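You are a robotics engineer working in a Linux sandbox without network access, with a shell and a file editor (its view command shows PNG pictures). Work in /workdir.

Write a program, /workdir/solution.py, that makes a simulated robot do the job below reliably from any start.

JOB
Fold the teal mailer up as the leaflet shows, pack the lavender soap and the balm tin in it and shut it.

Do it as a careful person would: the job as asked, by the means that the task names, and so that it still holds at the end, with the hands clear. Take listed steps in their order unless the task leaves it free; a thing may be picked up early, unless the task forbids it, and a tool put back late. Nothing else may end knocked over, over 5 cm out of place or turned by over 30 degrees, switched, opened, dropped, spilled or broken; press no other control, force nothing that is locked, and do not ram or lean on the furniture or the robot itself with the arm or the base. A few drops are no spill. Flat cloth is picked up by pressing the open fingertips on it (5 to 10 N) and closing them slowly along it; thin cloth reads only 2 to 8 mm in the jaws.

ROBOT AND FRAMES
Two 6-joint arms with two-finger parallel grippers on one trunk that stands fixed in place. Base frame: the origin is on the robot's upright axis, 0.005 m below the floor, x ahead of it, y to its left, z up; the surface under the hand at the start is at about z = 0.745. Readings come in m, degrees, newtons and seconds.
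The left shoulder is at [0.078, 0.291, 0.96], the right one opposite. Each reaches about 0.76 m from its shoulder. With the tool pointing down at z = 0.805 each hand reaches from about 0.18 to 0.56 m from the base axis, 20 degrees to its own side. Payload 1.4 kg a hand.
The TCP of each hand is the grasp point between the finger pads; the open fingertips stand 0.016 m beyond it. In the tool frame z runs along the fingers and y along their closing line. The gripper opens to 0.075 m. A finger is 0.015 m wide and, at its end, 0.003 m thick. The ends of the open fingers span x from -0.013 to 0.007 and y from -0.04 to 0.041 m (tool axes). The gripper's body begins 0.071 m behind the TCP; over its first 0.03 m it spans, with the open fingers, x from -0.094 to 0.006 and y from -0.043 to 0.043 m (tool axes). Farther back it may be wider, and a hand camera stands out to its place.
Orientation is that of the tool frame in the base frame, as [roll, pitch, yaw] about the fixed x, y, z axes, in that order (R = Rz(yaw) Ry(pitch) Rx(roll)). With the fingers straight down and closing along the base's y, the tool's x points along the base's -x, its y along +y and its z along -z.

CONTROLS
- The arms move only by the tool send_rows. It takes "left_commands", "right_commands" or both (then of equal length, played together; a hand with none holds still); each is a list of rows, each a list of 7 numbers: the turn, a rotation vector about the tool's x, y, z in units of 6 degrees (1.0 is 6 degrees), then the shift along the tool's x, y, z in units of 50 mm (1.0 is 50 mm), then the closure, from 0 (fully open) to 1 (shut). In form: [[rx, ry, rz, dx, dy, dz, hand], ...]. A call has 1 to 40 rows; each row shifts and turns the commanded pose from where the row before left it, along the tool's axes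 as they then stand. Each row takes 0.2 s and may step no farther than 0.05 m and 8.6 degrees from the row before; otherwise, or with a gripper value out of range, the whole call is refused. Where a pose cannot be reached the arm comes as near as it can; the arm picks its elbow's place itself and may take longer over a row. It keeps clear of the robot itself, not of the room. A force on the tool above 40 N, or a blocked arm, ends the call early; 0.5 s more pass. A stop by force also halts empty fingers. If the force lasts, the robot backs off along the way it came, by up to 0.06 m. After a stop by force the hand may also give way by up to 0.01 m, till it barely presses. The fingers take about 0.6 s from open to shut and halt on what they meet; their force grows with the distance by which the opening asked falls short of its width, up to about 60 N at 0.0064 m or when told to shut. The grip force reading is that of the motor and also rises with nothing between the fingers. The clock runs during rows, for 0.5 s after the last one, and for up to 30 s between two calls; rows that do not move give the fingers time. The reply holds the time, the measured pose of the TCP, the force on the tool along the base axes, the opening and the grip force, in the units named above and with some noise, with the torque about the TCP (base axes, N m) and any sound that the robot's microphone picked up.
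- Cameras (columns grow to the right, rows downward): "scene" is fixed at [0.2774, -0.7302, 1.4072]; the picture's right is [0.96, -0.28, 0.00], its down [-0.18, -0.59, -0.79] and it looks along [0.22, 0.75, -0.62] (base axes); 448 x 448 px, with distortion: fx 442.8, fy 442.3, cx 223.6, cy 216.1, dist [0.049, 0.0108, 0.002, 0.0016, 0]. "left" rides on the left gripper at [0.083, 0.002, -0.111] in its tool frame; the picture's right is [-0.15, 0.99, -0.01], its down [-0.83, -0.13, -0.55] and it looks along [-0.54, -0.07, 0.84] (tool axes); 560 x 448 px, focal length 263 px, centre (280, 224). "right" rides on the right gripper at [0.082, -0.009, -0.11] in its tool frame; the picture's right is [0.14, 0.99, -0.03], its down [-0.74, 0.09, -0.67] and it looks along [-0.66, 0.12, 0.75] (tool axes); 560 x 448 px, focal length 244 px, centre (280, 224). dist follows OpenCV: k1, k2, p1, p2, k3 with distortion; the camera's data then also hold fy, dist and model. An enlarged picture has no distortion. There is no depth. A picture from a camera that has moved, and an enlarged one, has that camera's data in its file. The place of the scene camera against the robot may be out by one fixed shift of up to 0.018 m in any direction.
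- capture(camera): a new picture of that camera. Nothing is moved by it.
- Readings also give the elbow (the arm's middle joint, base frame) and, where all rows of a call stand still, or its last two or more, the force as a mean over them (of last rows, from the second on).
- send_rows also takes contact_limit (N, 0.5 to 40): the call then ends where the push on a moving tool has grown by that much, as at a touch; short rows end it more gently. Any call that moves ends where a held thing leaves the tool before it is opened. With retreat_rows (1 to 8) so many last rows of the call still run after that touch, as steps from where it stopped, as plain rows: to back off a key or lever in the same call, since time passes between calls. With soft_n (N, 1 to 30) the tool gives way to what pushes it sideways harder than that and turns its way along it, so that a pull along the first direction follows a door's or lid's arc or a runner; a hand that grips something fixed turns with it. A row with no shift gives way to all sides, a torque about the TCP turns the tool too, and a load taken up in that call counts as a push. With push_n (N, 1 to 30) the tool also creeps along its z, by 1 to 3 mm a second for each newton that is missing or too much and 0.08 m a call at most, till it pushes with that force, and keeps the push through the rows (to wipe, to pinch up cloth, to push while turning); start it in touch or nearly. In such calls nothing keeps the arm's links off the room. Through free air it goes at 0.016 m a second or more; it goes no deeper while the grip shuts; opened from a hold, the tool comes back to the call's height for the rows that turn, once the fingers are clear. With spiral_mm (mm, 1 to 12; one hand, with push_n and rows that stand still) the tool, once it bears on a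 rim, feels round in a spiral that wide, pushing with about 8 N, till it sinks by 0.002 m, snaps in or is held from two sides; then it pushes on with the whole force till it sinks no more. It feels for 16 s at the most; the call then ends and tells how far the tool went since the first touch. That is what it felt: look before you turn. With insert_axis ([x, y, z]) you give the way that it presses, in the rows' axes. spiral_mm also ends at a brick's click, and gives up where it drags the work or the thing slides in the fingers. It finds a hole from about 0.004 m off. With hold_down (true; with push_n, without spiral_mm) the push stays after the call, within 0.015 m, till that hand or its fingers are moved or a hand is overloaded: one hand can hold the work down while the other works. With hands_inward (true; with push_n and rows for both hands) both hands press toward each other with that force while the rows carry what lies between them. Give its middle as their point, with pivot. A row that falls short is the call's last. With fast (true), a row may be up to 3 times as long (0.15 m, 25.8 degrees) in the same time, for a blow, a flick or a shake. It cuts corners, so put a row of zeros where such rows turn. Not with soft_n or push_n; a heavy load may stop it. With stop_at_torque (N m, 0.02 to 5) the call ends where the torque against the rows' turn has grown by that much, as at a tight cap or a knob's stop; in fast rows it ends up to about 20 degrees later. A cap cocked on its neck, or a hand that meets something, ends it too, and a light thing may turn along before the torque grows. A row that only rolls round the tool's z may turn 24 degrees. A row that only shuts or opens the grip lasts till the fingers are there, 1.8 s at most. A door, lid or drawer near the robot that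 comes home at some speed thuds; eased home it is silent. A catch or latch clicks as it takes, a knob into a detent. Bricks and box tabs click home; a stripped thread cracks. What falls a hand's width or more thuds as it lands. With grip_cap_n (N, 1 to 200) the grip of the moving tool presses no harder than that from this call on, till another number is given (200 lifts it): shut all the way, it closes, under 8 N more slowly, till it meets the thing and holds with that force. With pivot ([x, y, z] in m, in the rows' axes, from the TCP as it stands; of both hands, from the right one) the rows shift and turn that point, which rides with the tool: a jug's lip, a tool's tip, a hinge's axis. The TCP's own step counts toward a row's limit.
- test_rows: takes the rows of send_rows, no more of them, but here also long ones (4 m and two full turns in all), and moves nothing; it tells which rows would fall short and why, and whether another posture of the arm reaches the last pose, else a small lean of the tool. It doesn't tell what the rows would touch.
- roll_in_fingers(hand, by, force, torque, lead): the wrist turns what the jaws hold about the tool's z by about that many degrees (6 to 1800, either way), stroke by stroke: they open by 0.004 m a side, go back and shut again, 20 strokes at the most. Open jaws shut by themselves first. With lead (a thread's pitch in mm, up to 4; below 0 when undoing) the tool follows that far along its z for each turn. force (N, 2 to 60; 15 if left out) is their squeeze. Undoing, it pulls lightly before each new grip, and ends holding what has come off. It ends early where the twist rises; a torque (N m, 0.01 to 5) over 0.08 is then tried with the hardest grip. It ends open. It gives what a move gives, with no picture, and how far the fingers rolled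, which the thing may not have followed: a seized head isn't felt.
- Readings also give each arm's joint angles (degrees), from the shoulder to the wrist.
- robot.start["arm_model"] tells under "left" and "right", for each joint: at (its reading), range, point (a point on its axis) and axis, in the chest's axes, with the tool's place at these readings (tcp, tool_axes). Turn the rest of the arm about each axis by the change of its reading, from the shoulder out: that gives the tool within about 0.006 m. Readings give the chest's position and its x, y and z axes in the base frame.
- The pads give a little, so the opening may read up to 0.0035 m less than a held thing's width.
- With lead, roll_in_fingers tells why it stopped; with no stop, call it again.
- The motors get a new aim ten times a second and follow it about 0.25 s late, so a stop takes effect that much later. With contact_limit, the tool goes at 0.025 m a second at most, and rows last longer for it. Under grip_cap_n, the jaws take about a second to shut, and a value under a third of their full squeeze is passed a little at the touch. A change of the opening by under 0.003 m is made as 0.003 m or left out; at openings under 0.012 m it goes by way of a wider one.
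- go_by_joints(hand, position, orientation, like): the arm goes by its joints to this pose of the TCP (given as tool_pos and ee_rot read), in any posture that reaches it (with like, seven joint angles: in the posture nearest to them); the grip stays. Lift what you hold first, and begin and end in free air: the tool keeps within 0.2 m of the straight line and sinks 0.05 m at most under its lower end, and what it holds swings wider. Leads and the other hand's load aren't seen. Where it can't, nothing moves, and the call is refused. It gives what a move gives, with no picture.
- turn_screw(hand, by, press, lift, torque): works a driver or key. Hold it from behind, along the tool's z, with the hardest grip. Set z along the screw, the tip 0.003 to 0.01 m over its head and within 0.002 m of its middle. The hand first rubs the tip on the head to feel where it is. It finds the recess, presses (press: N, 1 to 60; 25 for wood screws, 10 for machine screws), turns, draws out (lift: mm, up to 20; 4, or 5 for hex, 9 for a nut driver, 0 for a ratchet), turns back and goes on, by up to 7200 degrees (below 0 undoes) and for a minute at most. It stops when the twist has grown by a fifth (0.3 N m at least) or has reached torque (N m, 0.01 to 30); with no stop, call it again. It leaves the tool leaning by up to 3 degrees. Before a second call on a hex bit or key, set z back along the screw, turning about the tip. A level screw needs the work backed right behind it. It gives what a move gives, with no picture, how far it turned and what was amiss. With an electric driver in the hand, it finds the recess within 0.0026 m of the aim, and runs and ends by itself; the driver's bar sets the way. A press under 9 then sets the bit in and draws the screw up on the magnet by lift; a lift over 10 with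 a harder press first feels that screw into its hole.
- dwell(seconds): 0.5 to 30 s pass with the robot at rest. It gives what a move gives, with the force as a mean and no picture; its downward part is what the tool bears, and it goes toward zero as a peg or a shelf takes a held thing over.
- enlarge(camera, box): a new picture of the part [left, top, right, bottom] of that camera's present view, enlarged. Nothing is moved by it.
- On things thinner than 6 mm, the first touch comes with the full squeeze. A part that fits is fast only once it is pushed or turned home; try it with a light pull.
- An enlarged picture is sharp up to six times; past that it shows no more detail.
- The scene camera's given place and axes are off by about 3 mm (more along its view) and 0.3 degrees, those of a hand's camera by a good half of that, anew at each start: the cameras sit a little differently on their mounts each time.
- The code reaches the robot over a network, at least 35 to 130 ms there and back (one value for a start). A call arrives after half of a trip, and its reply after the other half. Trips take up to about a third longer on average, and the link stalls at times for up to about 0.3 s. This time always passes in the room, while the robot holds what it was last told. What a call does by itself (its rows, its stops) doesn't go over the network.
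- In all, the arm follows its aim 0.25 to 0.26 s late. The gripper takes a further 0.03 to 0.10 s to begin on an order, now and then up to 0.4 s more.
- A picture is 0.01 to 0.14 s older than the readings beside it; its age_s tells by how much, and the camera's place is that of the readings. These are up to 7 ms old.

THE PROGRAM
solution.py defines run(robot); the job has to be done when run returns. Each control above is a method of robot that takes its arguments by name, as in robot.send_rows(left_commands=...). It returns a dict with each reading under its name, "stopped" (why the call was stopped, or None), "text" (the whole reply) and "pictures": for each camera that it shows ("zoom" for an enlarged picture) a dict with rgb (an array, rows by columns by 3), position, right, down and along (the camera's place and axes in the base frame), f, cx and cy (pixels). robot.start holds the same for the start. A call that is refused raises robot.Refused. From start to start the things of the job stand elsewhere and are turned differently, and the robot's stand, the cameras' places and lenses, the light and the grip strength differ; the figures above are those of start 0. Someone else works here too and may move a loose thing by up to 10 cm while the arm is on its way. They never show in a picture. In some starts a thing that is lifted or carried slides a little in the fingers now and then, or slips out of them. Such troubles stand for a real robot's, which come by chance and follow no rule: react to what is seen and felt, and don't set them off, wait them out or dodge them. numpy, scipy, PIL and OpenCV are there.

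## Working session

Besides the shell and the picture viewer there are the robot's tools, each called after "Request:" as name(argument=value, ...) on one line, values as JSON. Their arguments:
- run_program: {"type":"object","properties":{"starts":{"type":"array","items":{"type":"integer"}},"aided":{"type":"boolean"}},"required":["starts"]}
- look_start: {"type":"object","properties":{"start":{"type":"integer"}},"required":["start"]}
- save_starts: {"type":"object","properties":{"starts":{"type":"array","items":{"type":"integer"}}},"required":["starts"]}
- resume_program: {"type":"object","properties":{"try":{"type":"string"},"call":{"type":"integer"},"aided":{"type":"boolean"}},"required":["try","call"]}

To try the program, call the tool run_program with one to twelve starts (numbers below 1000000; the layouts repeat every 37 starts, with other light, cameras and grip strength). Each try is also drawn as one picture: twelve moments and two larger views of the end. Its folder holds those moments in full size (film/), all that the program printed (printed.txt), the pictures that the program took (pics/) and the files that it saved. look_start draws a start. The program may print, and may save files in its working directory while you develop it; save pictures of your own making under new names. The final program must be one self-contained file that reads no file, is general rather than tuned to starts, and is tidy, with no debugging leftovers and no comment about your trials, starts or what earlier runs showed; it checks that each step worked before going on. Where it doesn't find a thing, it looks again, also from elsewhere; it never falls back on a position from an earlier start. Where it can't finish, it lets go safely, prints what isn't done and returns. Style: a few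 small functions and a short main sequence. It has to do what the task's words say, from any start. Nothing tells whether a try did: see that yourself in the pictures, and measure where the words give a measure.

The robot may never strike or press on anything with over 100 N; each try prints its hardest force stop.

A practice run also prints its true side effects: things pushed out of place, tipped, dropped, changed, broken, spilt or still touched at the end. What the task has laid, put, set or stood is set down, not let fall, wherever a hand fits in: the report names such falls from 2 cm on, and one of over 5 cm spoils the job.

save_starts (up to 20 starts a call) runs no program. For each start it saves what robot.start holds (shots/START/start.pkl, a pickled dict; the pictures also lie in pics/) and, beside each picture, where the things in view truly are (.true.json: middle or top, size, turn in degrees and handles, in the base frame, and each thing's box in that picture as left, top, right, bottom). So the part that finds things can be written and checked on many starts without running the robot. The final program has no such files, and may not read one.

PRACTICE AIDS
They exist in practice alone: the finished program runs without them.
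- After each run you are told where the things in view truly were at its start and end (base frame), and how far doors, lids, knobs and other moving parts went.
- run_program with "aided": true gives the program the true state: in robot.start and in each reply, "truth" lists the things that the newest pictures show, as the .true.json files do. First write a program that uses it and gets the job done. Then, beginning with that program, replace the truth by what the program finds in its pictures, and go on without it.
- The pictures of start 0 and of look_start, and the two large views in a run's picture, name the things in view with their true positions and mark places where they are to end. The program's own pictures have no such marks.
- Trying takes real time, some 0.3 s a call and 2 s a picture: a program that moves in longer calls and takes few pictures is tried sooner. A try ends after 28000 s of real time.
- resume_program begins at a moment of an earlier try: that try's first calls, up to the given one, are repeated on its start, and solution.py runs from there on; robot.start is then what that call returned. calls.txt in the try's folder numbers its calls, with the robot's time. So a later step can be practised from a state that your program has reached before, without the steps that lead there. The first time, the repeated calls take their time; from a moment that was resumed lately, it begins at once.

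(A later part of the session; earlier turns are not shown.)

Request:
resume_program(try="086_start4", call=218, aided=true)

```text
start 4: the program ran to its end; ended at 635 s after 242 calls; force stops 0; side effects: none; picture: runs/100_start4/film.png
truly, at the start (base frame, m): teal mailer middle [0.373, -0.005, 0.741], turned 58.0 degrees; lavender soap middle [0.335, -0.278, 0.75], turned 53.0 degrees; teal mailer inside top [0.369, -0.003, 0.742], turned 58.0 degrees; balm tin middle [0.356, 0.276, 0.749], turned -57.0 degrees; teal mailer right back ear middle [0.357, 0.134, 0.741], turned to 0.0 degrees (shut 90.0, open 0.0); teal mailer left front ear middle [0.388, -0.145, 0.741], turned to -0.0 degrees (shut 90.0, open 0.0); teal mailer left wall top middle [0.289, -0.138, 0.741], turned to 0.0 degrees (shut 90.0, open 0.0); teal mailer left inner wall middle [0.27, -0.168, 0.741], turned to 0.0 degrees (shut 90.0, open 0.0); teal mailer left outer wall middle [0.308, -0.108, 0.741], turned to -0.0 degrees (shut 90.0, open 0.0); teal mailer right lid wing middle [0.277, 0.174, 0.741], turned to 0.0 degrees (shut 90.0, open 0.0); teal mailer right outer wall middle [0.437, 0.097, 0.741], turned to -0.0 degrees (shut 90.0, open 0.0); teal mailer right wall top middle [0.456, 0.127, 0.741], turned to 0.0 degrees (shut 90.0, open 0.0); teal mailer right inner wall middle [0.475, 0.157, 0.741], turned to 0.0 degrees (shut 90.0, open 0.0); teal mailer back wall middle [0.297, 0.042, 0.741], turned to -0.0 degrees (shut 90.0, open 0.0); teal mailer lid middle [0.223, 0.089, 0.741], turned to -0.0 degrees (shut 90.0, open 0.0); teal mailer front wall middle [0.448, -0.053, 0.741], turned to 0.0 degrees (shut 90.0, open 0.0)
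truly, at the end (base frame, m): teal mailer left wall top middle [0.358, 0.079, 0.806], turned to 83.2 degrees (shut 90.0, open 0.0); teal mailer right front ear middle [0.389, -0.092, 0.772], turned to 89.5 degrees (shut 90.0, open 0.0); teal mailer right wall top middle [0.419, -0.08, 0.806], turned to 82.3 degrees (shut 90.0, open 0.0); teal mailer left outer wall middle [0.357, 0.082, 0.773], turned to 89.6 degrees (shut 90.0, open 0.0); teal mailer left inner wall middle [0.359, 0.075, 0.775], turned to 96.2 degrees (shut 90.0, open 0.0); teal mailer left front ear middle [0.328, 0.067, 0.772], turned to 89.5 degrees (shut 90.0, open 0.0); teal mailer left lid wing middle [0.362, 0.07, 0.779], turned to 94.1 degrees (shut 90.0, open 0.0); teal mailer right outer wall middle [0.42, -0.084, 0.773], turned to 89.6 degrees (shut 90.0, open 0.0); teal mailer right inner wall middle [0.417, -0.077, 0.775], turned to 97.0 degrees (shut 90.0, open 0.0); teal mailer right lid wing middle [0.415, -0.067, 0.78], turned to 103.3 degrees (shut 90.0, open 0.0); teal mailer front wall middle [0.335, -0.021, 0.773], turned to 89.2 degrees (shut 90.0, open 0.0); teal mailer tuck flap middle [0.338, -0.02, 0.772], turned to 88.4 degrees (shut 90.0, open 0.0); teal mailer lid middle [0.388, -0.001, 0.803], turned to 91.3 degrees (shut 90.0, open 0.0); teal mailer back wall middle [0.44, 0.019, 0.773], turned to 91.2 degrees (shut 90.0, open 0.0)
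truly, parts that move: teal mailer right back ear turns from 90 (shut) to 0 (open) degrees: 0 at the start, 0 to 90.8 on the way, 89.5 at the end; teal mailer left front ear turns from 90 (shut) to 0 (open) degrees: -0 at the start, -0 to 92.6 on the way, 89.5 at the end; teal mailer left wall top turns from 90 (shut) to 0 (open) degrees: 0 at the start, 0 to 98.9 on the way, 83.2 at the end; teal mailer left inner wall turns from 90 (shut) to 0 (open) degrees: 0 at the start, 0 to 110.9 on the way, 96.2 at the end; teal mailer left outer wall turns from 90 (shut) to 0 (open) degrees: -0 at the start, -0 to 90.4 on the way, 89.6 at the end; teal mailer right lid wing turns from 90 (shut) to 0 (open) degrees: 0 at the start, 0 to 172 on the way, 103.3 at the end; teal mailer right outer wall turns from 90 (shut) to 0 (open) degrees: -0 at the start, -0 to 90.4 on the way, 89.6 at the end; teal mailer right wall top turns from 90 (shut) to 0 (open) degrees: 0 at the start, 0 to 98.7 on the way, 82.3 at the end
```

```bash
cd /workdir && dev/lg 1
```

```text
=== 100_start4
[256] clamp_ears box[383 -3 741] y-90 F86 B86 L-2 | d[-0.2 1.1 0. ] dy-0.1 
[267] pinch tab 63.4,1.8 o89.1 t91 F86 B86 g22.0/57N tip[80 15 22] f[6 -3 7]
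[268] pinch tab 64.4,1.8 o89.0 t89 F86 B86 g21.1/52N tip[81 14 21] f[6 -4 9]
[269] pinch tab 65.1,1.8 o89.0 t88 F86 B86 g20.7/50N tip[81 14 21] f[5 -4 8]
[270] pinch tab 65.9,1.8 o89.0 t86 F86 B86 g20.2/46N tip[81 14 21] f[5 -3 8]
[271] pinch tab 66.8,1.7 o89.0 t84 F86 B86 g19.6/54N tip[81 15 22] f[5 -2 8]
[272] pinch tab 68.7,1.7 o89.0 t81 F86 B86 g18.3/47N tip[82 15 22] f[5 -2 8]
[273] pinch tab 82.1,1.3 o89.9 t70 F86 B86 g8.6/58N tip[87 14 21] f[-2 1 4]
[275] press tab 80.5,1.4 o89.9 t69 F86 B86 g13.4/0N tip[88 13 21] f[-1 1 1]
[277] press tab 82.1,1.2 o90.0 t71 F86 B86 g9.2/3N tip[87 15 23] f[-1 1 -2]
 # 278 {'heard': 'click, click'}
[278] press tab 82.2,0.1 o90.3 t80 F86 B86 g9.5/3N tip[87 15 16] f[0 0 15]
[281] press tab 82.2,0.1 o90.3 t80 F86 B86 g8.6/58N tip[87 16 16] f[1 -2 14]
[284] fold_side box[385 -2 741] y-89 F86 B86 L-2 t+80 i+100 | d[ 0. 2.9 -0. ] dy0.8 fe+86/90 t+92/80 i+90/100 w+4/0 <e 284>
[293] side2 box[385 -2 741] y-89 F87 B86 L-2 t+80 i+100 fe-86 | d[ 0. 0.2 -0. ] dy0.3 o+93/90 fe-91/86
[305] pinch tab 64.1,1.8 o89.0 t90 F87 B87 g21.3/56N tip[80 17 21] f[5 -2 7]
[306] pinch tab 65.1,1.8 o89.0 t88 F87 B87 g20.9/53N tip[81 16 20] f[6 -3 8]
[307] pinch tab 65.8,1.8 o89.0 t86 F87 B87 g20.2/50N tip[81 17 20] f[5 -2 8]
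[308] pinch tab 66.6,1.7 o89.0 t85 F87 B87 g19.8/46N tip[81 17 21] f[4 -2 7]
[309] pinch tab 82.2,1.4 o90.0 t69 F87 B86 g8.6/48N tip[86 17 20] f[-1 1 6]
[311] press tab 80.5,1.4 o89.9 t69 F86 B86 g13.4/0N tip[88 15 18] f[0 0 0]
 # 313 {'stopped': 'stopped in row 1 (left hand): the held thing left the tool; the commanded pose is now the measured one'}
[313] press tab 82.0,1.2 o90.0 t71 F86 B86 g9.5/3N tip[87 17 23] f[0 -1 0]
 # 318 {'heard': 'click, click'}
[318] press tab 82.1,-0.1 o90.0 t82 F86 B88 g9.5/3N tip[87 18 15] f[0 -1 17]
[321] press tab 82.2,-0.2 o90.2 t83 F86 B88 g8.6/58N tip[87 19 15] f[1 -1 15]
[324] fold_side box[385 -3 741] y-90 F86 B88 L-2 t+81 i+100 t-83 i-98 | d[-0.3 1.4 -0. ] dy-0.0 t-93/83 i-93/98
[337] side2 box[384 -6 741] y-89 F89 B89 L-2 t+81 i+98 t-83 i-96 | d[-0.3 -0.2 -0. ] dy0.2 <f 337>
[340] notice soap right (([ 463., -380.]), 180) ([0.462, -0.372, 0.75], 0.0, 0)
[348] pack box[384 -6 741] y-89 F89 B89 L-2 t+81 i+98 t-83 i-96 | d[ 0.5 -0.3 -0. ] dy0.2 
[360] notice soap right (([393., -41.]), 3) ([0.392, -0.041, 0.753], 4.0, 0)
[363] notice tin left (([469., 378.]), 74) ([0.464, 0.38, 0.749], -58.0, 0)
[371] pack box[381 -11 741] y-86 soap[31 9 12] F89 B89 L-2 t+81 i+98 t-83 i-96 | d[-2.1 0.3 -0. ] dy-0.1 
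[381] notice tin left (([387., 18.]), 81) ([0.385, 0.023, 0.752], -55.0, 0) <g 382>
[389] fold_wings box[381 -8 741] y-86 soap[34 9 12] tin[-30 6 11] F89 B89 L-2 t+81 i+98 t-83 i-96 | d[-0.7 -0.4 0. ] dy0.3 
[393] turn_by_lid box[389 0 741] y-80 soap[33 8 13] tin[-30 6 11] F89 B90 L3 t+81 i+98 t-83 i-96 | d[-1.2 -0.1 0. ] dy-0.2 L6/3 w--3/0
[409] fold_wings box[385 2 741] y-82 soap[34 10 12] tin[-29 7 11] F89 B91 L2 t+81 i+98 w+172 t-83 i-96 | d[ 3.7 -0.3 -0. ] dy0.9 B88/91 L5/2 fe+86/90 be+86/90 o-85/90
[413] turn_by_lid box[387 3 741] y-92 soap[34 8 12] tin[-30 3 11] F90 B91 L4 t+81 i+98 w+172 t-83 i-96 | d[ 3.2 -1.2 -0. ] dy0.3 L7/4 o-85/90
[427] fold_wings box[384 2 741] y-91 soap[34 9 12] tin[-31 5 11] F90 B91 L4 t+81 i+98 w+172 t-83 i-96 w-94 | d[ 0.8 -0.5 -0. ] dy0.3 w-89/94 <h 427>
[432] turn_by_lid box[394 3 741] y-70 soap[31 6 12] tin[-34 2 11] F90 B91 L4 t+81 i+98 w+172 t-83 i-96 w-94 | d[-0.2 2.2 -0. ] dy0.3 w+175/172 w-91/94
[437] tuck_in box[394 3 741] y-70 soap[32 2 12] tin[-34 -2 11] F90 B91 L39 t+81 i+98 w+172 t-83 i-96 w-94 | d[ 1.5 1.1 -0. ] dy-0.2 L54/39 T-5/-0
[444] tuck_in box[393 2 741] y-70 soap[32 3 12] tin[-34 -2 11] F89 B91 L71 T103 t+81 i+98 w+172 t-83 i-96 w-94 | d[-1.1 -0.9 0. ] dy0.2 <i 444>
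[452] press_lid box[392 0 741] y-70 soap[31 3 12] tin[-35 -2 11] F89 B91 L68 T104 t+82 i+97 w+103 t-83 i-96 w-94 | d[-5.5 0.1 -0. ] dy0.2 be+86/90 o+85/90 o-93/90
[459] press_lid box[388 -1 741] y-69 soap[32 4 12] tin[-35 -2 11] F89 B91 L91 T88 t+82 i+97 w+103 t-83 i-96 w-94 | d[-0.4 1.5 0. ] dy-0.0 be+87/90 <j 459>
```

View /workdir/tmp/sheet0.png

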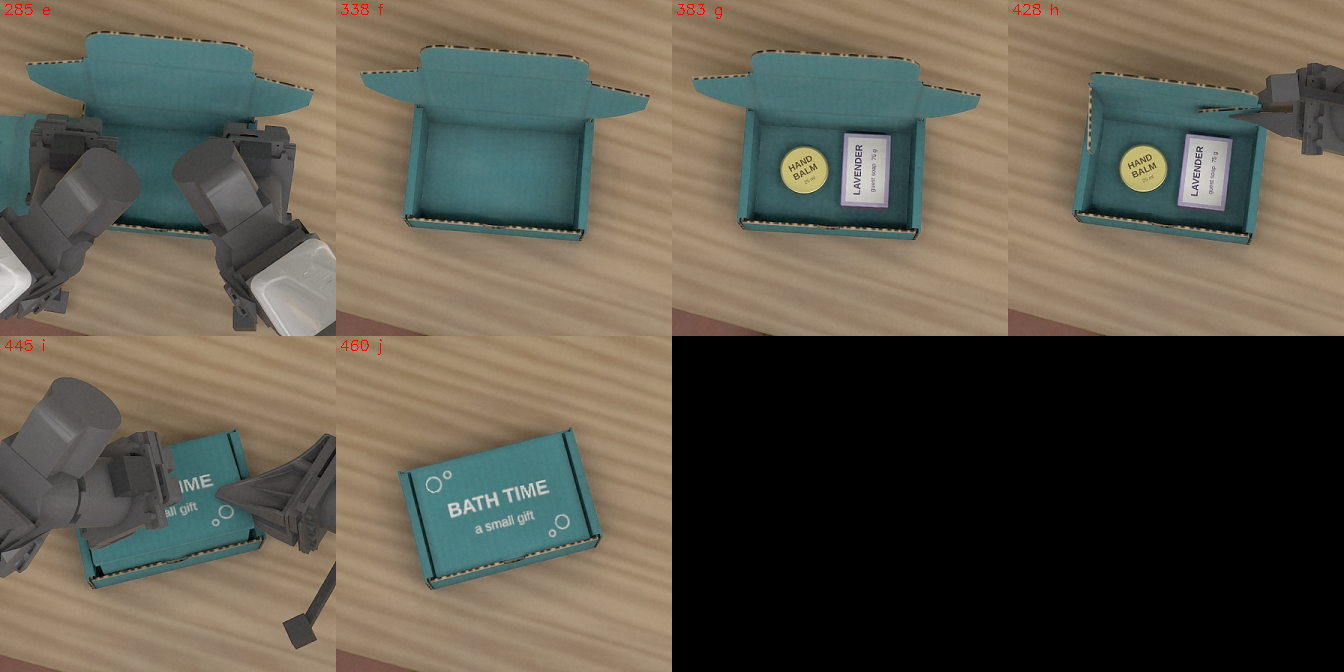

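```bash
cd /workdir && cp -r src bak/src_100 && cp -r dev bak/dev_100 && wc -l src/*.py dev/*.py
```

```text
    60 src/a_head.py
   271 src/b_arm.py
   104 src/c_mailer.py
   259 src/d_eyes.py
   616 src/e_ops.py
     3 dev/build.py
    24 dev/calib.py
    92 dev/dbg.py
    88 dev/de.py
    20 dev/ed.py
    64 dev/geo.py
    25 dev/kin.py
   137 dev/lib.py
    66 dev/model.py
     7 dev/shots.py
  1310 dev/sol.py
  3146 total
```

```bash
cd /workdir && cat src/a_head.py src/b_arm.py src/c_mailer.py
```

```text
"""Folds a roll-end mailer, packs a soap and a tin in it and shuts it."""
import re
from collections import namedtuple
from contextlib import suppress

import cv2
import numpy as np
from scipy.linalg import block_diag
from scipy.ndimage import map_coordinates
from scipy.spatial.transform import Rotation

X, Y, Z = np.eye(3)
ZERO = np.zeros(3)
MM = 0.001
SIDE = {"left": 1, "right": -1}
OTHER = {"left": "right", "right": "left"}


class Failure(Exception):
    """A step that could not be done."""


def unit(v):
    return np.asarray(v, float) / np.linalg.norm(v)


def rot(axis, degrees):
    x, y, z = unit(axis)
    k = np.array([[0, -z, y], [z, 0, -x], [-y, x, 0]])
    a = np.radians(degrees)
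    return np.eye(3) + np.sin(a) * k + (1 - np.cos(a)) * k @ k


def rotvec(matrix):
    return Rotation.from_matrix(matrix).as_rotvec()


def matrix(vector):
    return Rotation.from_rotvec(vector).as_matrix()


def tool(along, camera):
    """The tool's axes with the fingers pointing along one vector and the camera toward the other."""
    z = unit(along)
    x = unit(camera - z * (camera @ z))
    return np.column_stack([x, np.cross(z, x), z])


def wrap(degrees):
    return (degrees + 180) % 360 - 180


def shifts(axes):
    """The twists of a millimetre's shift along each axis."""
    return np.hstack([axes * MM, 0 * axes])


def turns(axes, points):
    """The twists of a degree's turn about each axis."""
    return np.radians(np.hstack([np.cross(points, axes), axes]))


# ---------------------------------------------------------------- arms

# A waypoint: fingertips' place, tool axes, jaw opening (mm), and the load to exert there.
Way = namedtuple("Way", "tip axes gap force torque", defaults=(None, None, ZERO, ZERO))


class Arm:
    """One arm: its kinematics, the errors of its readings, and rows that allow for its soft joints."""

    JOINTS = [0, 1, 3, 4, 5, 6]
    TIP = np.array([0, 0, 0.016])
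    PALM = np.array([0.006, 0, -0.077])
    CAMERA = np.array([0.1, 0, -0.14])
    STIFFNESS = np.array([80, 80, 80, 10, 10, 10.0])
    IDLE_FRICTION = np.array([0.6, 0.36, 0.42, 0.15, 0.165, 0.14])
    LOAD_FRICTION = np.array([0.18, 0.18, 0.18, 0.1, 0.12, 0.12])
    USUAL_ERRORS = np.r_[np.zeros(6), -0.15, 0.04, 0.04, 0.3, 0.1, 0.3, 0.1, 0.3]

    def __init__(self, name, start):
        model, chest = start["arm_model"][name], np.array([0, 0, 0.96])
        self.name = name
        self.zero = np.radians(model["at"])[self.JOINTS]
        self.limits = np.radians(model["range"])[self.JOINTS] + [0.03, -0.03]
        self.limits[2, 0] = np.radians(21)
        self.points = np.array(model["point"])[self.JOINTS] + chest
        self.axes = [unit(model["axis"][j]) for j in self.JOINTS]
        self.tcp = np.array(model["tcp"]) + chest
        self.tool = matrix(rotvec(np.array(model["tool_axes"]).T))
        self.errors, self.gap = self.USUAL_ERRORS, 75
        self.read(start)
        self.give_in()
        self.command = self.pose

    def read(self, reply):
        self.pose = (np.array(reply[self.name + "_tool_pos"]),
                     Rotation.from_euler("xyz", reply[self.name + "_ee_rot"], degrees=True).as_matrix())
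        self.angles = reply[self.name + "_joint angles"]
        self.q = self.inverse(*self.pose, np.radians(self.angles)[self.JOINTS])
        self.opening = reply[self.name + "_finger_gap"] / MM
        self.force = np.array(reply[self.name + "_wrist_force"])

    def give_in(self):
        """Takes the measured pose as the goal."""
        self.wanted, self.goal = (*self.pose, self.gap), self.q.copy()
        self.heading, self.trim, self.load = np.zeros((3, 6))

    def forward(self, q):
        """The TCP, the tool's axes, and each joint's point and axis."""
        turn, shift, points, axes = np.eye(3), np.zeros(3), [], []
        for axis, point, angle in zip(self.axes, self.points, np.degrees(q - self.zero)):
            points.append(turn @ point + shift)
            axes.append(turn @ axis)
            turn = turn @ rot(axis, angle)
            shift = points[-1] - turn @ point
        return turn @ self.tcp + shift, turn @ self.tool, np.array(points), np.array(axes)

    def jacobian(self, q):
        tcp, frame, points, axes = self.forward(q)
        return np.vstack([np.cross(axes, tcp + frame @ self.TIP - points).T, axes.T])

    def inverse(self, tcp, frame, q):
        q = np.array(q, float)
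        for _ in range(40):
            now, turned, points, axes = self.forward(q)
            miss = np.r_[tcp - now, rotvec(frame @ turned.T)]
            if np.abs(miss).max() < 1e-6:
                break
            jac = np.vstack([np.cross(axes, now - points).T, axes.T])
            step = np.linalg.solve(jac.T @ jac + 1e-7 * np.eye(6), jac.T @ miss)
            q += step * min(1, 0.4 / np.abs(step).max())
        return q

    def gravity(self, q):
        """The torque of the arm's weight on each joint."""
        tcp, frame, p, axes = self.forward(q)
        centres = np.array([(p[1] + p[2]) / 2, (p[2] + p[3]) / 2, p[4], p[5], tcp + frame @ [-0.04, 0, -0.09]])
        weights = 9.8 * np.array([1.5, 1, 0.45, 0.4, 0.7])
        moments = np.array([weights[max(j - 1, 0):] @ (centres[max(j - 1, 0):] - p[j]) for j in range(6)])
        return moments[:, 0] * axes[:, 1] - moments[:, 1] * axes[:, 0]

    def error_terms(self, q, heading):
        """How offsets, backlash and sag under gravity turn the joints away from their readings."""
        load = self.gravity(q)
        return np.radians(np.hstack([np.eye(6), np.diag(heading)[:, :1], np.diag(load)[:, 1:5],
                                     np.diag(np.tanh(load / 0.05))[:, 3:]]))

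    def corrected(self, q, heading):
        tcp, frame = self.forward(q + self.error_terms(q, heading) @ self.errors)[:2]
        return Way(tcp + frame @ self.TIP, frame)

    @property
    def now(self):
        return self.corrected(self.q, self.heading)

    @property
    def aim(self):
        return self.corrected(self.goal, np.zeros(6))

    def solve(self, tip, frame, near=None):
        """The joint readings at which the fingertips are truly at this pose."""
        if near is None:
            out = tip - 0.25 * frame[:, 2] - self.points[0]
            near = np.r_[np.arctan2(out[1], out[0]), np.radians([35, 95, 45, 90, 0])]
            twist = self.forward(near)[1].T @ frame
            near[5] = np.arctan2(twist[1, 0] - twist[0, 1], twist[0, 0] + twist[1, 1]) * self.axes[5] @ self.tool[:, 2]
        q = true = self.inverse(tip - frame @ self.TIP, frame, near)
        for _ in range(2):
            q = true - self.error_terms(q, np.zeros(6)) @ self.errors
        return q

    def margin(self, tip, frame):
        """Degrees left to the nearest joint limit or to the trunk at this pose; below zero it is out of reach."""
        q = self.solve(tip, frame)
        if np.linalg.norm(self.corrected(q, np.zeros(6)).tip - tip) > 3 * MM:
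            return -90
        camera = tip + frame @ self.CAMERA
        return min(self.leeway(q), (camera[0] - 0.16) / (2 * MM))

    def leeway(self, q):
        return np.degrees(min((q - self.limits[:, 0]).min(), (self.limits[:, 1] - q).min()))

    def order(self, q):
        """The pose to command so that the joints get to q against their friction and the load."""
        heading = np.clip(self.heading + (q - self.goal) / np.radians(0.1), -1, 1)
        self.trim = self.trim * np.clip(1 - np.abs(heading - self.heading), 0, 1) * np.exp(-np.abs(q - self.goal) / 0.2)
        self.heading, self.goal = heading, q
        torque = self.jacobian(q).T @ self.load
        friction = self.IDLE_FRICTION + self.LOAD_FRICTION * np.abs(torque - self.gravity(q))
        lead = (torque + friction * heading) / self.STIFFNESS + self.trim
        self.wanted = (*self.forward(np.clip(q + lead, *self.limits.T))[:2], self.gap)
        return self.wanted

    def nudge(self):
        """An order that takes up what the joints have stopped short of their goal."""
        miss = self.goal - self.q
        miss[0] -= np.radians(self.errors[6]) * self.heading[0]
        off = np.abs(miss) > np.radians(0.1)
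        self.trim = np.where(off, np.where(np.sign(miss) == self.heading, self.trim + 0.8 * miss, 0), self.trim)
        self.heading = np.where(off, np.sign(miss), self.heading)
        return self.order(self.goal)

    def row(self, tcp, frame, gap):
        """The row toward an order, no longer than a row may be."""
        place, axes = self.command
        turn, shift = rotvec(axes.T @ frame), axes.T @ (tcp - place)
        part = 1 / max(1, np.linalg.norm(turn) / np.radians(8.5), np.linalg.norm(shift) / 0.049)
        self.command = (place + axes @ shift * part, axes @ matrix(turn * part))
        return [float(v) for v in (*np.degrees(turn * part) / 6, *shift * part / 0.05, 1 - gap / 75)]

    @property
    def behind(self):
        return not all(np.allclose(a, b) for a, b in zip(self.command, self.wanted))


class Rig:
    """Both arms, moved through waypoints."""

    def __init__(self, robot):
        self.robot, self.clicks = robot, 0
        self.arms = {hand: Arm(hand, robot.start) for hand in SIDE}

    def __getitem__(self, hand):
        return self.arms[hand]

    def read(self, reply):
        for arm in self.arms.values():
            arm.read(reply)
        self.clicks += reply.get("heard", "").count("click")

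    def play(self, orders, **options):
        """One call; gives why it ended early, if it did."""
        reply = self.robot.send_rows(**{hand + "_commands": [self[hand].row(*order) for order in some]
                                        for hand, some in orders.items()}, **options)
        self.read(reply)
        trouble = reply["stopped"] or next((str(reply[key]) for key in reply if "out of reach" in key), None)
        if trouble:
            self.anchor()
        return trouble

    def anchor(self):
        """Sets the commanded poses anew, after an early end has left them unknown."""
        for hand, arm in self.arms.items():
            place, axes = arm.command = arm.pose
            angles = Rotation.from_matrix(axes).as_euler("xyz", degrees=True)
            with suppress(self.robot.Refused):
                self.read(self.robot.go_by_joints(hand=hand, position=place.tolist(), orientation=angles.tolist(),
                                                  like=arm.angles))

    def send(self, orders, **options):
        """Plays the orders, going on after harmless interruptions; tells whether they ran to their end."""
        setbacks = 0
        while orders and setbacks < 6:
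            trouble = self.play({hand: some[:40] for hand, some in orders.items()}, **options)
            options, done = {}, 40
            if trouble:
                setbacks += 1
                row = re.search(r"row (\d+)", trouble)
                if not row or "stopped" in trouble and "left the tool" not in trouble:
                    break
                done = int(row[1]) + (0 if "stopped" in trouble else setbacks)
            count = max(map(len, orders.values())) - done
            orders = {hand: orders.get(hand, [])[done:] or [arm.wanted] * max(count, 1)
                      for hand, arm in self.arms.items() if arm.behind or hand in orders and count > 0}
        for hand in orders:
            self[hand].give_in()
        return not orders

    def move_both(self, paths, step=25, turn=6, **options):
        """Moves the hands in straight lines and in step, by at most so many mm and degrees a row."""
        orders = {hand: [] for hand in paths}
        for ways in zip(*paths.values()):
            legs, count = [], 1
            for hand, way in zip(paths, ways):
                arm, start = self[hand], self[hand].aim
                shift = ZERO if way.tip is None else way.tip - start.tip
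                twist = ZERO if way.axes is None else rotvec(start.axes.T @ way.axes)
                arm.gap = arm.gap if way.gap is None else way.gap
                legs.append((arm, start, shift, twist, arm.load, np.r_[way.force, way.torque]))
                count = max(count, np.linalg.norm(shift) / MM / step, np.degrees(np.linalg.norm(twist)) / turn)
            for arm, start, shift, twist, before, after in legs:
                for t in np.linspace(0, 1, int(np.ceil(count - 0.05)) + 1)[1:]:
                    arm.load = before + t * (after - before)
                    q = arm.solve(start.tip + t * shift, start.axes @ matrix(t * twist), arm.goal)
                    if arm.leeway(q) < -4:
                        raise Failure(f"the {arm.name} hand cannot reach {start.tip + t * shift}")
                    orders[arm.name].append(arm.order(q))
        return self.send(orders, **options)

    def move(self, hand, *ways, **options):
        return self.move_both({hand: ways}, **options)

    def swing_both(self, paths):
        """Moves the hands through free air by their joints."""
        orders = {hand: [] for hand in paths}
        for ways in zip(*paths.values()):
            legs = [(self[hand], self[hand].goal, self[hand].solve(way.tip, way.axes), way.gap)
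                    for hand, way in zip(paths, ways)]
            count = 1
            for arm, start, end, _ in legs:
                poses = [arm.forward(start + t * (end - start)) for t in np.linspace(0, 1, 5)]
                for a, b in zip(poses, poses[1:]):
                    count = max(count, 4 * np.linalg.norm(b[0] - a[0]) / 0.035,
                                4 * np.degrees(np.linalg.norm(rotvec(a[1].T @ b[1]))) / 7.5)
            for arm, start, end, gap in legs:
                arm.gap, arm.load = arm.gap if gap is None else gap, np.zeros(6)
                orders[arm.name] += map(arm.order, np.linspace(start, end, int(count) + 2)[1:])
        return self.send(orders)

    def swing(self, hand, *ways):
        return self.swing_both({hand: ways})

    def shift(self, hand, by, gap=None, **options):
        return self.move(hand, Way(self[hand].aim.tip + by, gap=gap), **options)

    def settle(self, *hands, within=1.2):
        for _ in range(3):
            late = [h for h in hands if np.linalg.norm(self[h].now.tip - self[h].aim.tip) > within * MM]
            if late:
                self.send({hand: [self[hand].nudge()] for hand in late})

    def wait(self, seconds):
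        self.read(self.robot.dwell(seconds=seconds))

    def jaws(self, hand, gap, **options):
        """Opens or shuts the jaws where they are; gives the opening that they reach."""
        arm = self[hand]
        arm.gap, arm.wanted = gap, (*arm.wanted[:2], gap)
        self.send({hand: [arm.wanted]}, **options)
        return arm.opening


# ---------------------------------------------------------------- the mailer's shape

def cut_out():
    """The blank's panels: parent, a point on the crease, the crease's axis, and the outline (mm).

    x runs to the mailer's right and y toward its lid. A side panel's name ends in the sign of its x.
    """
    def whole(half):
        return half + [(-x, y) for x, y in half[::-1]]

    panels = {
        "base": (None, None, None, whole([(88.3, -56.5), (88.3, 56.5)])),
        "front": ("base", -56.5 * Y, -X, whole([(4, -111.3), (9, -115), (11, -121.5), (85, -121.5), (85, -56.5)])),
        "back": ("base", 56.5 * Y, X, whole([(85, 56.5), (85, 121.4)])),
        "lid": ("back", 121.4 * Y, X, whole([(77, 121.4), (77, 231.1)])),
        "tuck": ("lid", 231.1 * Y, X,
                 whole([(72.3, 231.1), (72.3, 270), (70.5, 278), (66.5, 284.5), (60, 288.7), (52, 290.3)])),
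    }
    ear = [(85, 60), (134, 60), (137.5, 64), (137.5, 103.5), (113, 117.3), (85, 119.3)]
    for s in (1, -1):
        for name, parent, crease, outline in (
                ("front ear", "front", 85, [(x, -y) for x, y in ear[::-1]]),
                ("back ear", "back", 85, ear),
                ("outer", "base", 88.3, [(88.3, -57.8), (153.3, -57.8), (153.3, 57.8), (88.3, 57.8)]),
                ("top", ("outer", s), 153.3, [(153.3, -53.5), (160, -53.5), (160, 53.5), (153.3, 53.5)]),
                ("inner", ("top", s), 160, [(160, -53.3), (223.5, -50.5), (223.5, 50.5), (160, 53.3)]),
                ("wing", "lid", 77, [(77, 124.5), (95, 130), (104, 135.6), (116, 147.3), (132.7, 171),
                                     (132.7, 205.3), (77, 224.5)])):
            panels[name, s] = (parent, s * crease * X, -s * Y, [(s * x, y) for x, y in outline][::s])
    return panels


def carries(crease, panel):
    return panel == crease or panel is not None and carries(crease, PANELS[panel][0])


def rims():
    """Points along the panels' outlines: each one's panel, place, and step to the next."""
    rows = []
    for number, panel in enumerate(PANELS.values()):
        corners = np.c_[panel[3], np.zeros(len(panel[3]))] * MM
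        for a, b in zip(corners, np.roll(corners, -1, 0)):
            count = int(np.linalg.norm(b - a) / (5 * MM)) + 1
            rows += [(number, a + (b - a) * i / count, (b - a) / count) for i in range(count)]
    return [np.array(column) for column in zip(*rows)]


PANELS = cut_out()
CREASES = list(PANELS)[1:]
RIM_PANEL, RIM_PLACE, RIM_STEP = rims()
MOVES_WITH = np.array([[True] * 4 + [carries(crease, panel) for crease in CREASES] for panel in PANELS])


class Mailer:
    """Where the mailer is, and how far each crease is folded (degrees)."""

    def __init__(self, centre, yaw, folds=(), tilt=np.eye(3)):
        self.centre, self.yaw, self.tilt = np.array(centre, float), yaw, tilt
        self.folds = {**dict.fromkeys(CREASES, 0), **dict(folds)}
        self.frames = {"base": (rot(Z, yaw) @ tilt, self.centre)}

    def changed(self, by):
        """The mailer with its place (mm), its yaw and its folds changed by these amounts."""
        return Mailer(self.centre + by[:3] * MM, self.yaw + by[3], zip(CREASES, list(self.folds.values()) + by[4:]))

    def folded(self, folds):
        return Mailer(self.centre, self.yaw, {**self.folds, **folds}, self.tilt)

    def tipped(self, point, axis, angle):
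        """The mailer turned about a line that is given in its own axes."""
        tilt = self.tilt @ rot(axis, angle)
        return Mailer(self.at(*point) - rot(Z, self.yaw) @ tilt @ point * MM, self.yaw, self.folds, tilt)

    def frame(self, panel="base"):
        if panel not in self.frames:
            parent, crease, axis, _ = PANELS[panel]
            axes, origin = self.frame(parent)
            turned = axes @ rot(axis, self.folds[panel])
            self.frames[panel] = turned, origin + (axes - turned) @ crease * MM
        return self.frames[panel]

    def twists(self):
        """The motion that one unit of each amount of `changed` gives."""
        hinges = [(self.axes(panel) @ PANELS[panel][2], self.at(*PANELS[panel][1], panel)) for panel in CREASES]
        return np.vstack([shifts(np.eye(3)), turns(Z, self.centre), turns(*map(np.array, zip(*hinges)))])

    def axes(self, panel="base"):
        return self.frame(panel)[0]

    def at(self, x, y, z=0, panel="base"):
        """Where a point of the flat blank (mm) is when it rides with that panel."""
        axes, origin = self.frame(panel)
        return origin + axes @ np.array([x, y, z]) * MM


def on_blank(x, y):
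    return any(cv2.pointPolygonTest(np.float32(panel[3]), (x, y), False) >= 0 for panel in PANELS.values())


# Places well inside the flat blank's outline.
SPOTS = MM * np.array([(x, y, 0) for x in range(-210, 211, 15) for y in range(-105, 280, 15)
                       if all(on_blank(x + i, y + j) for i in (-12, 12) for j in (-12, 12))])
```

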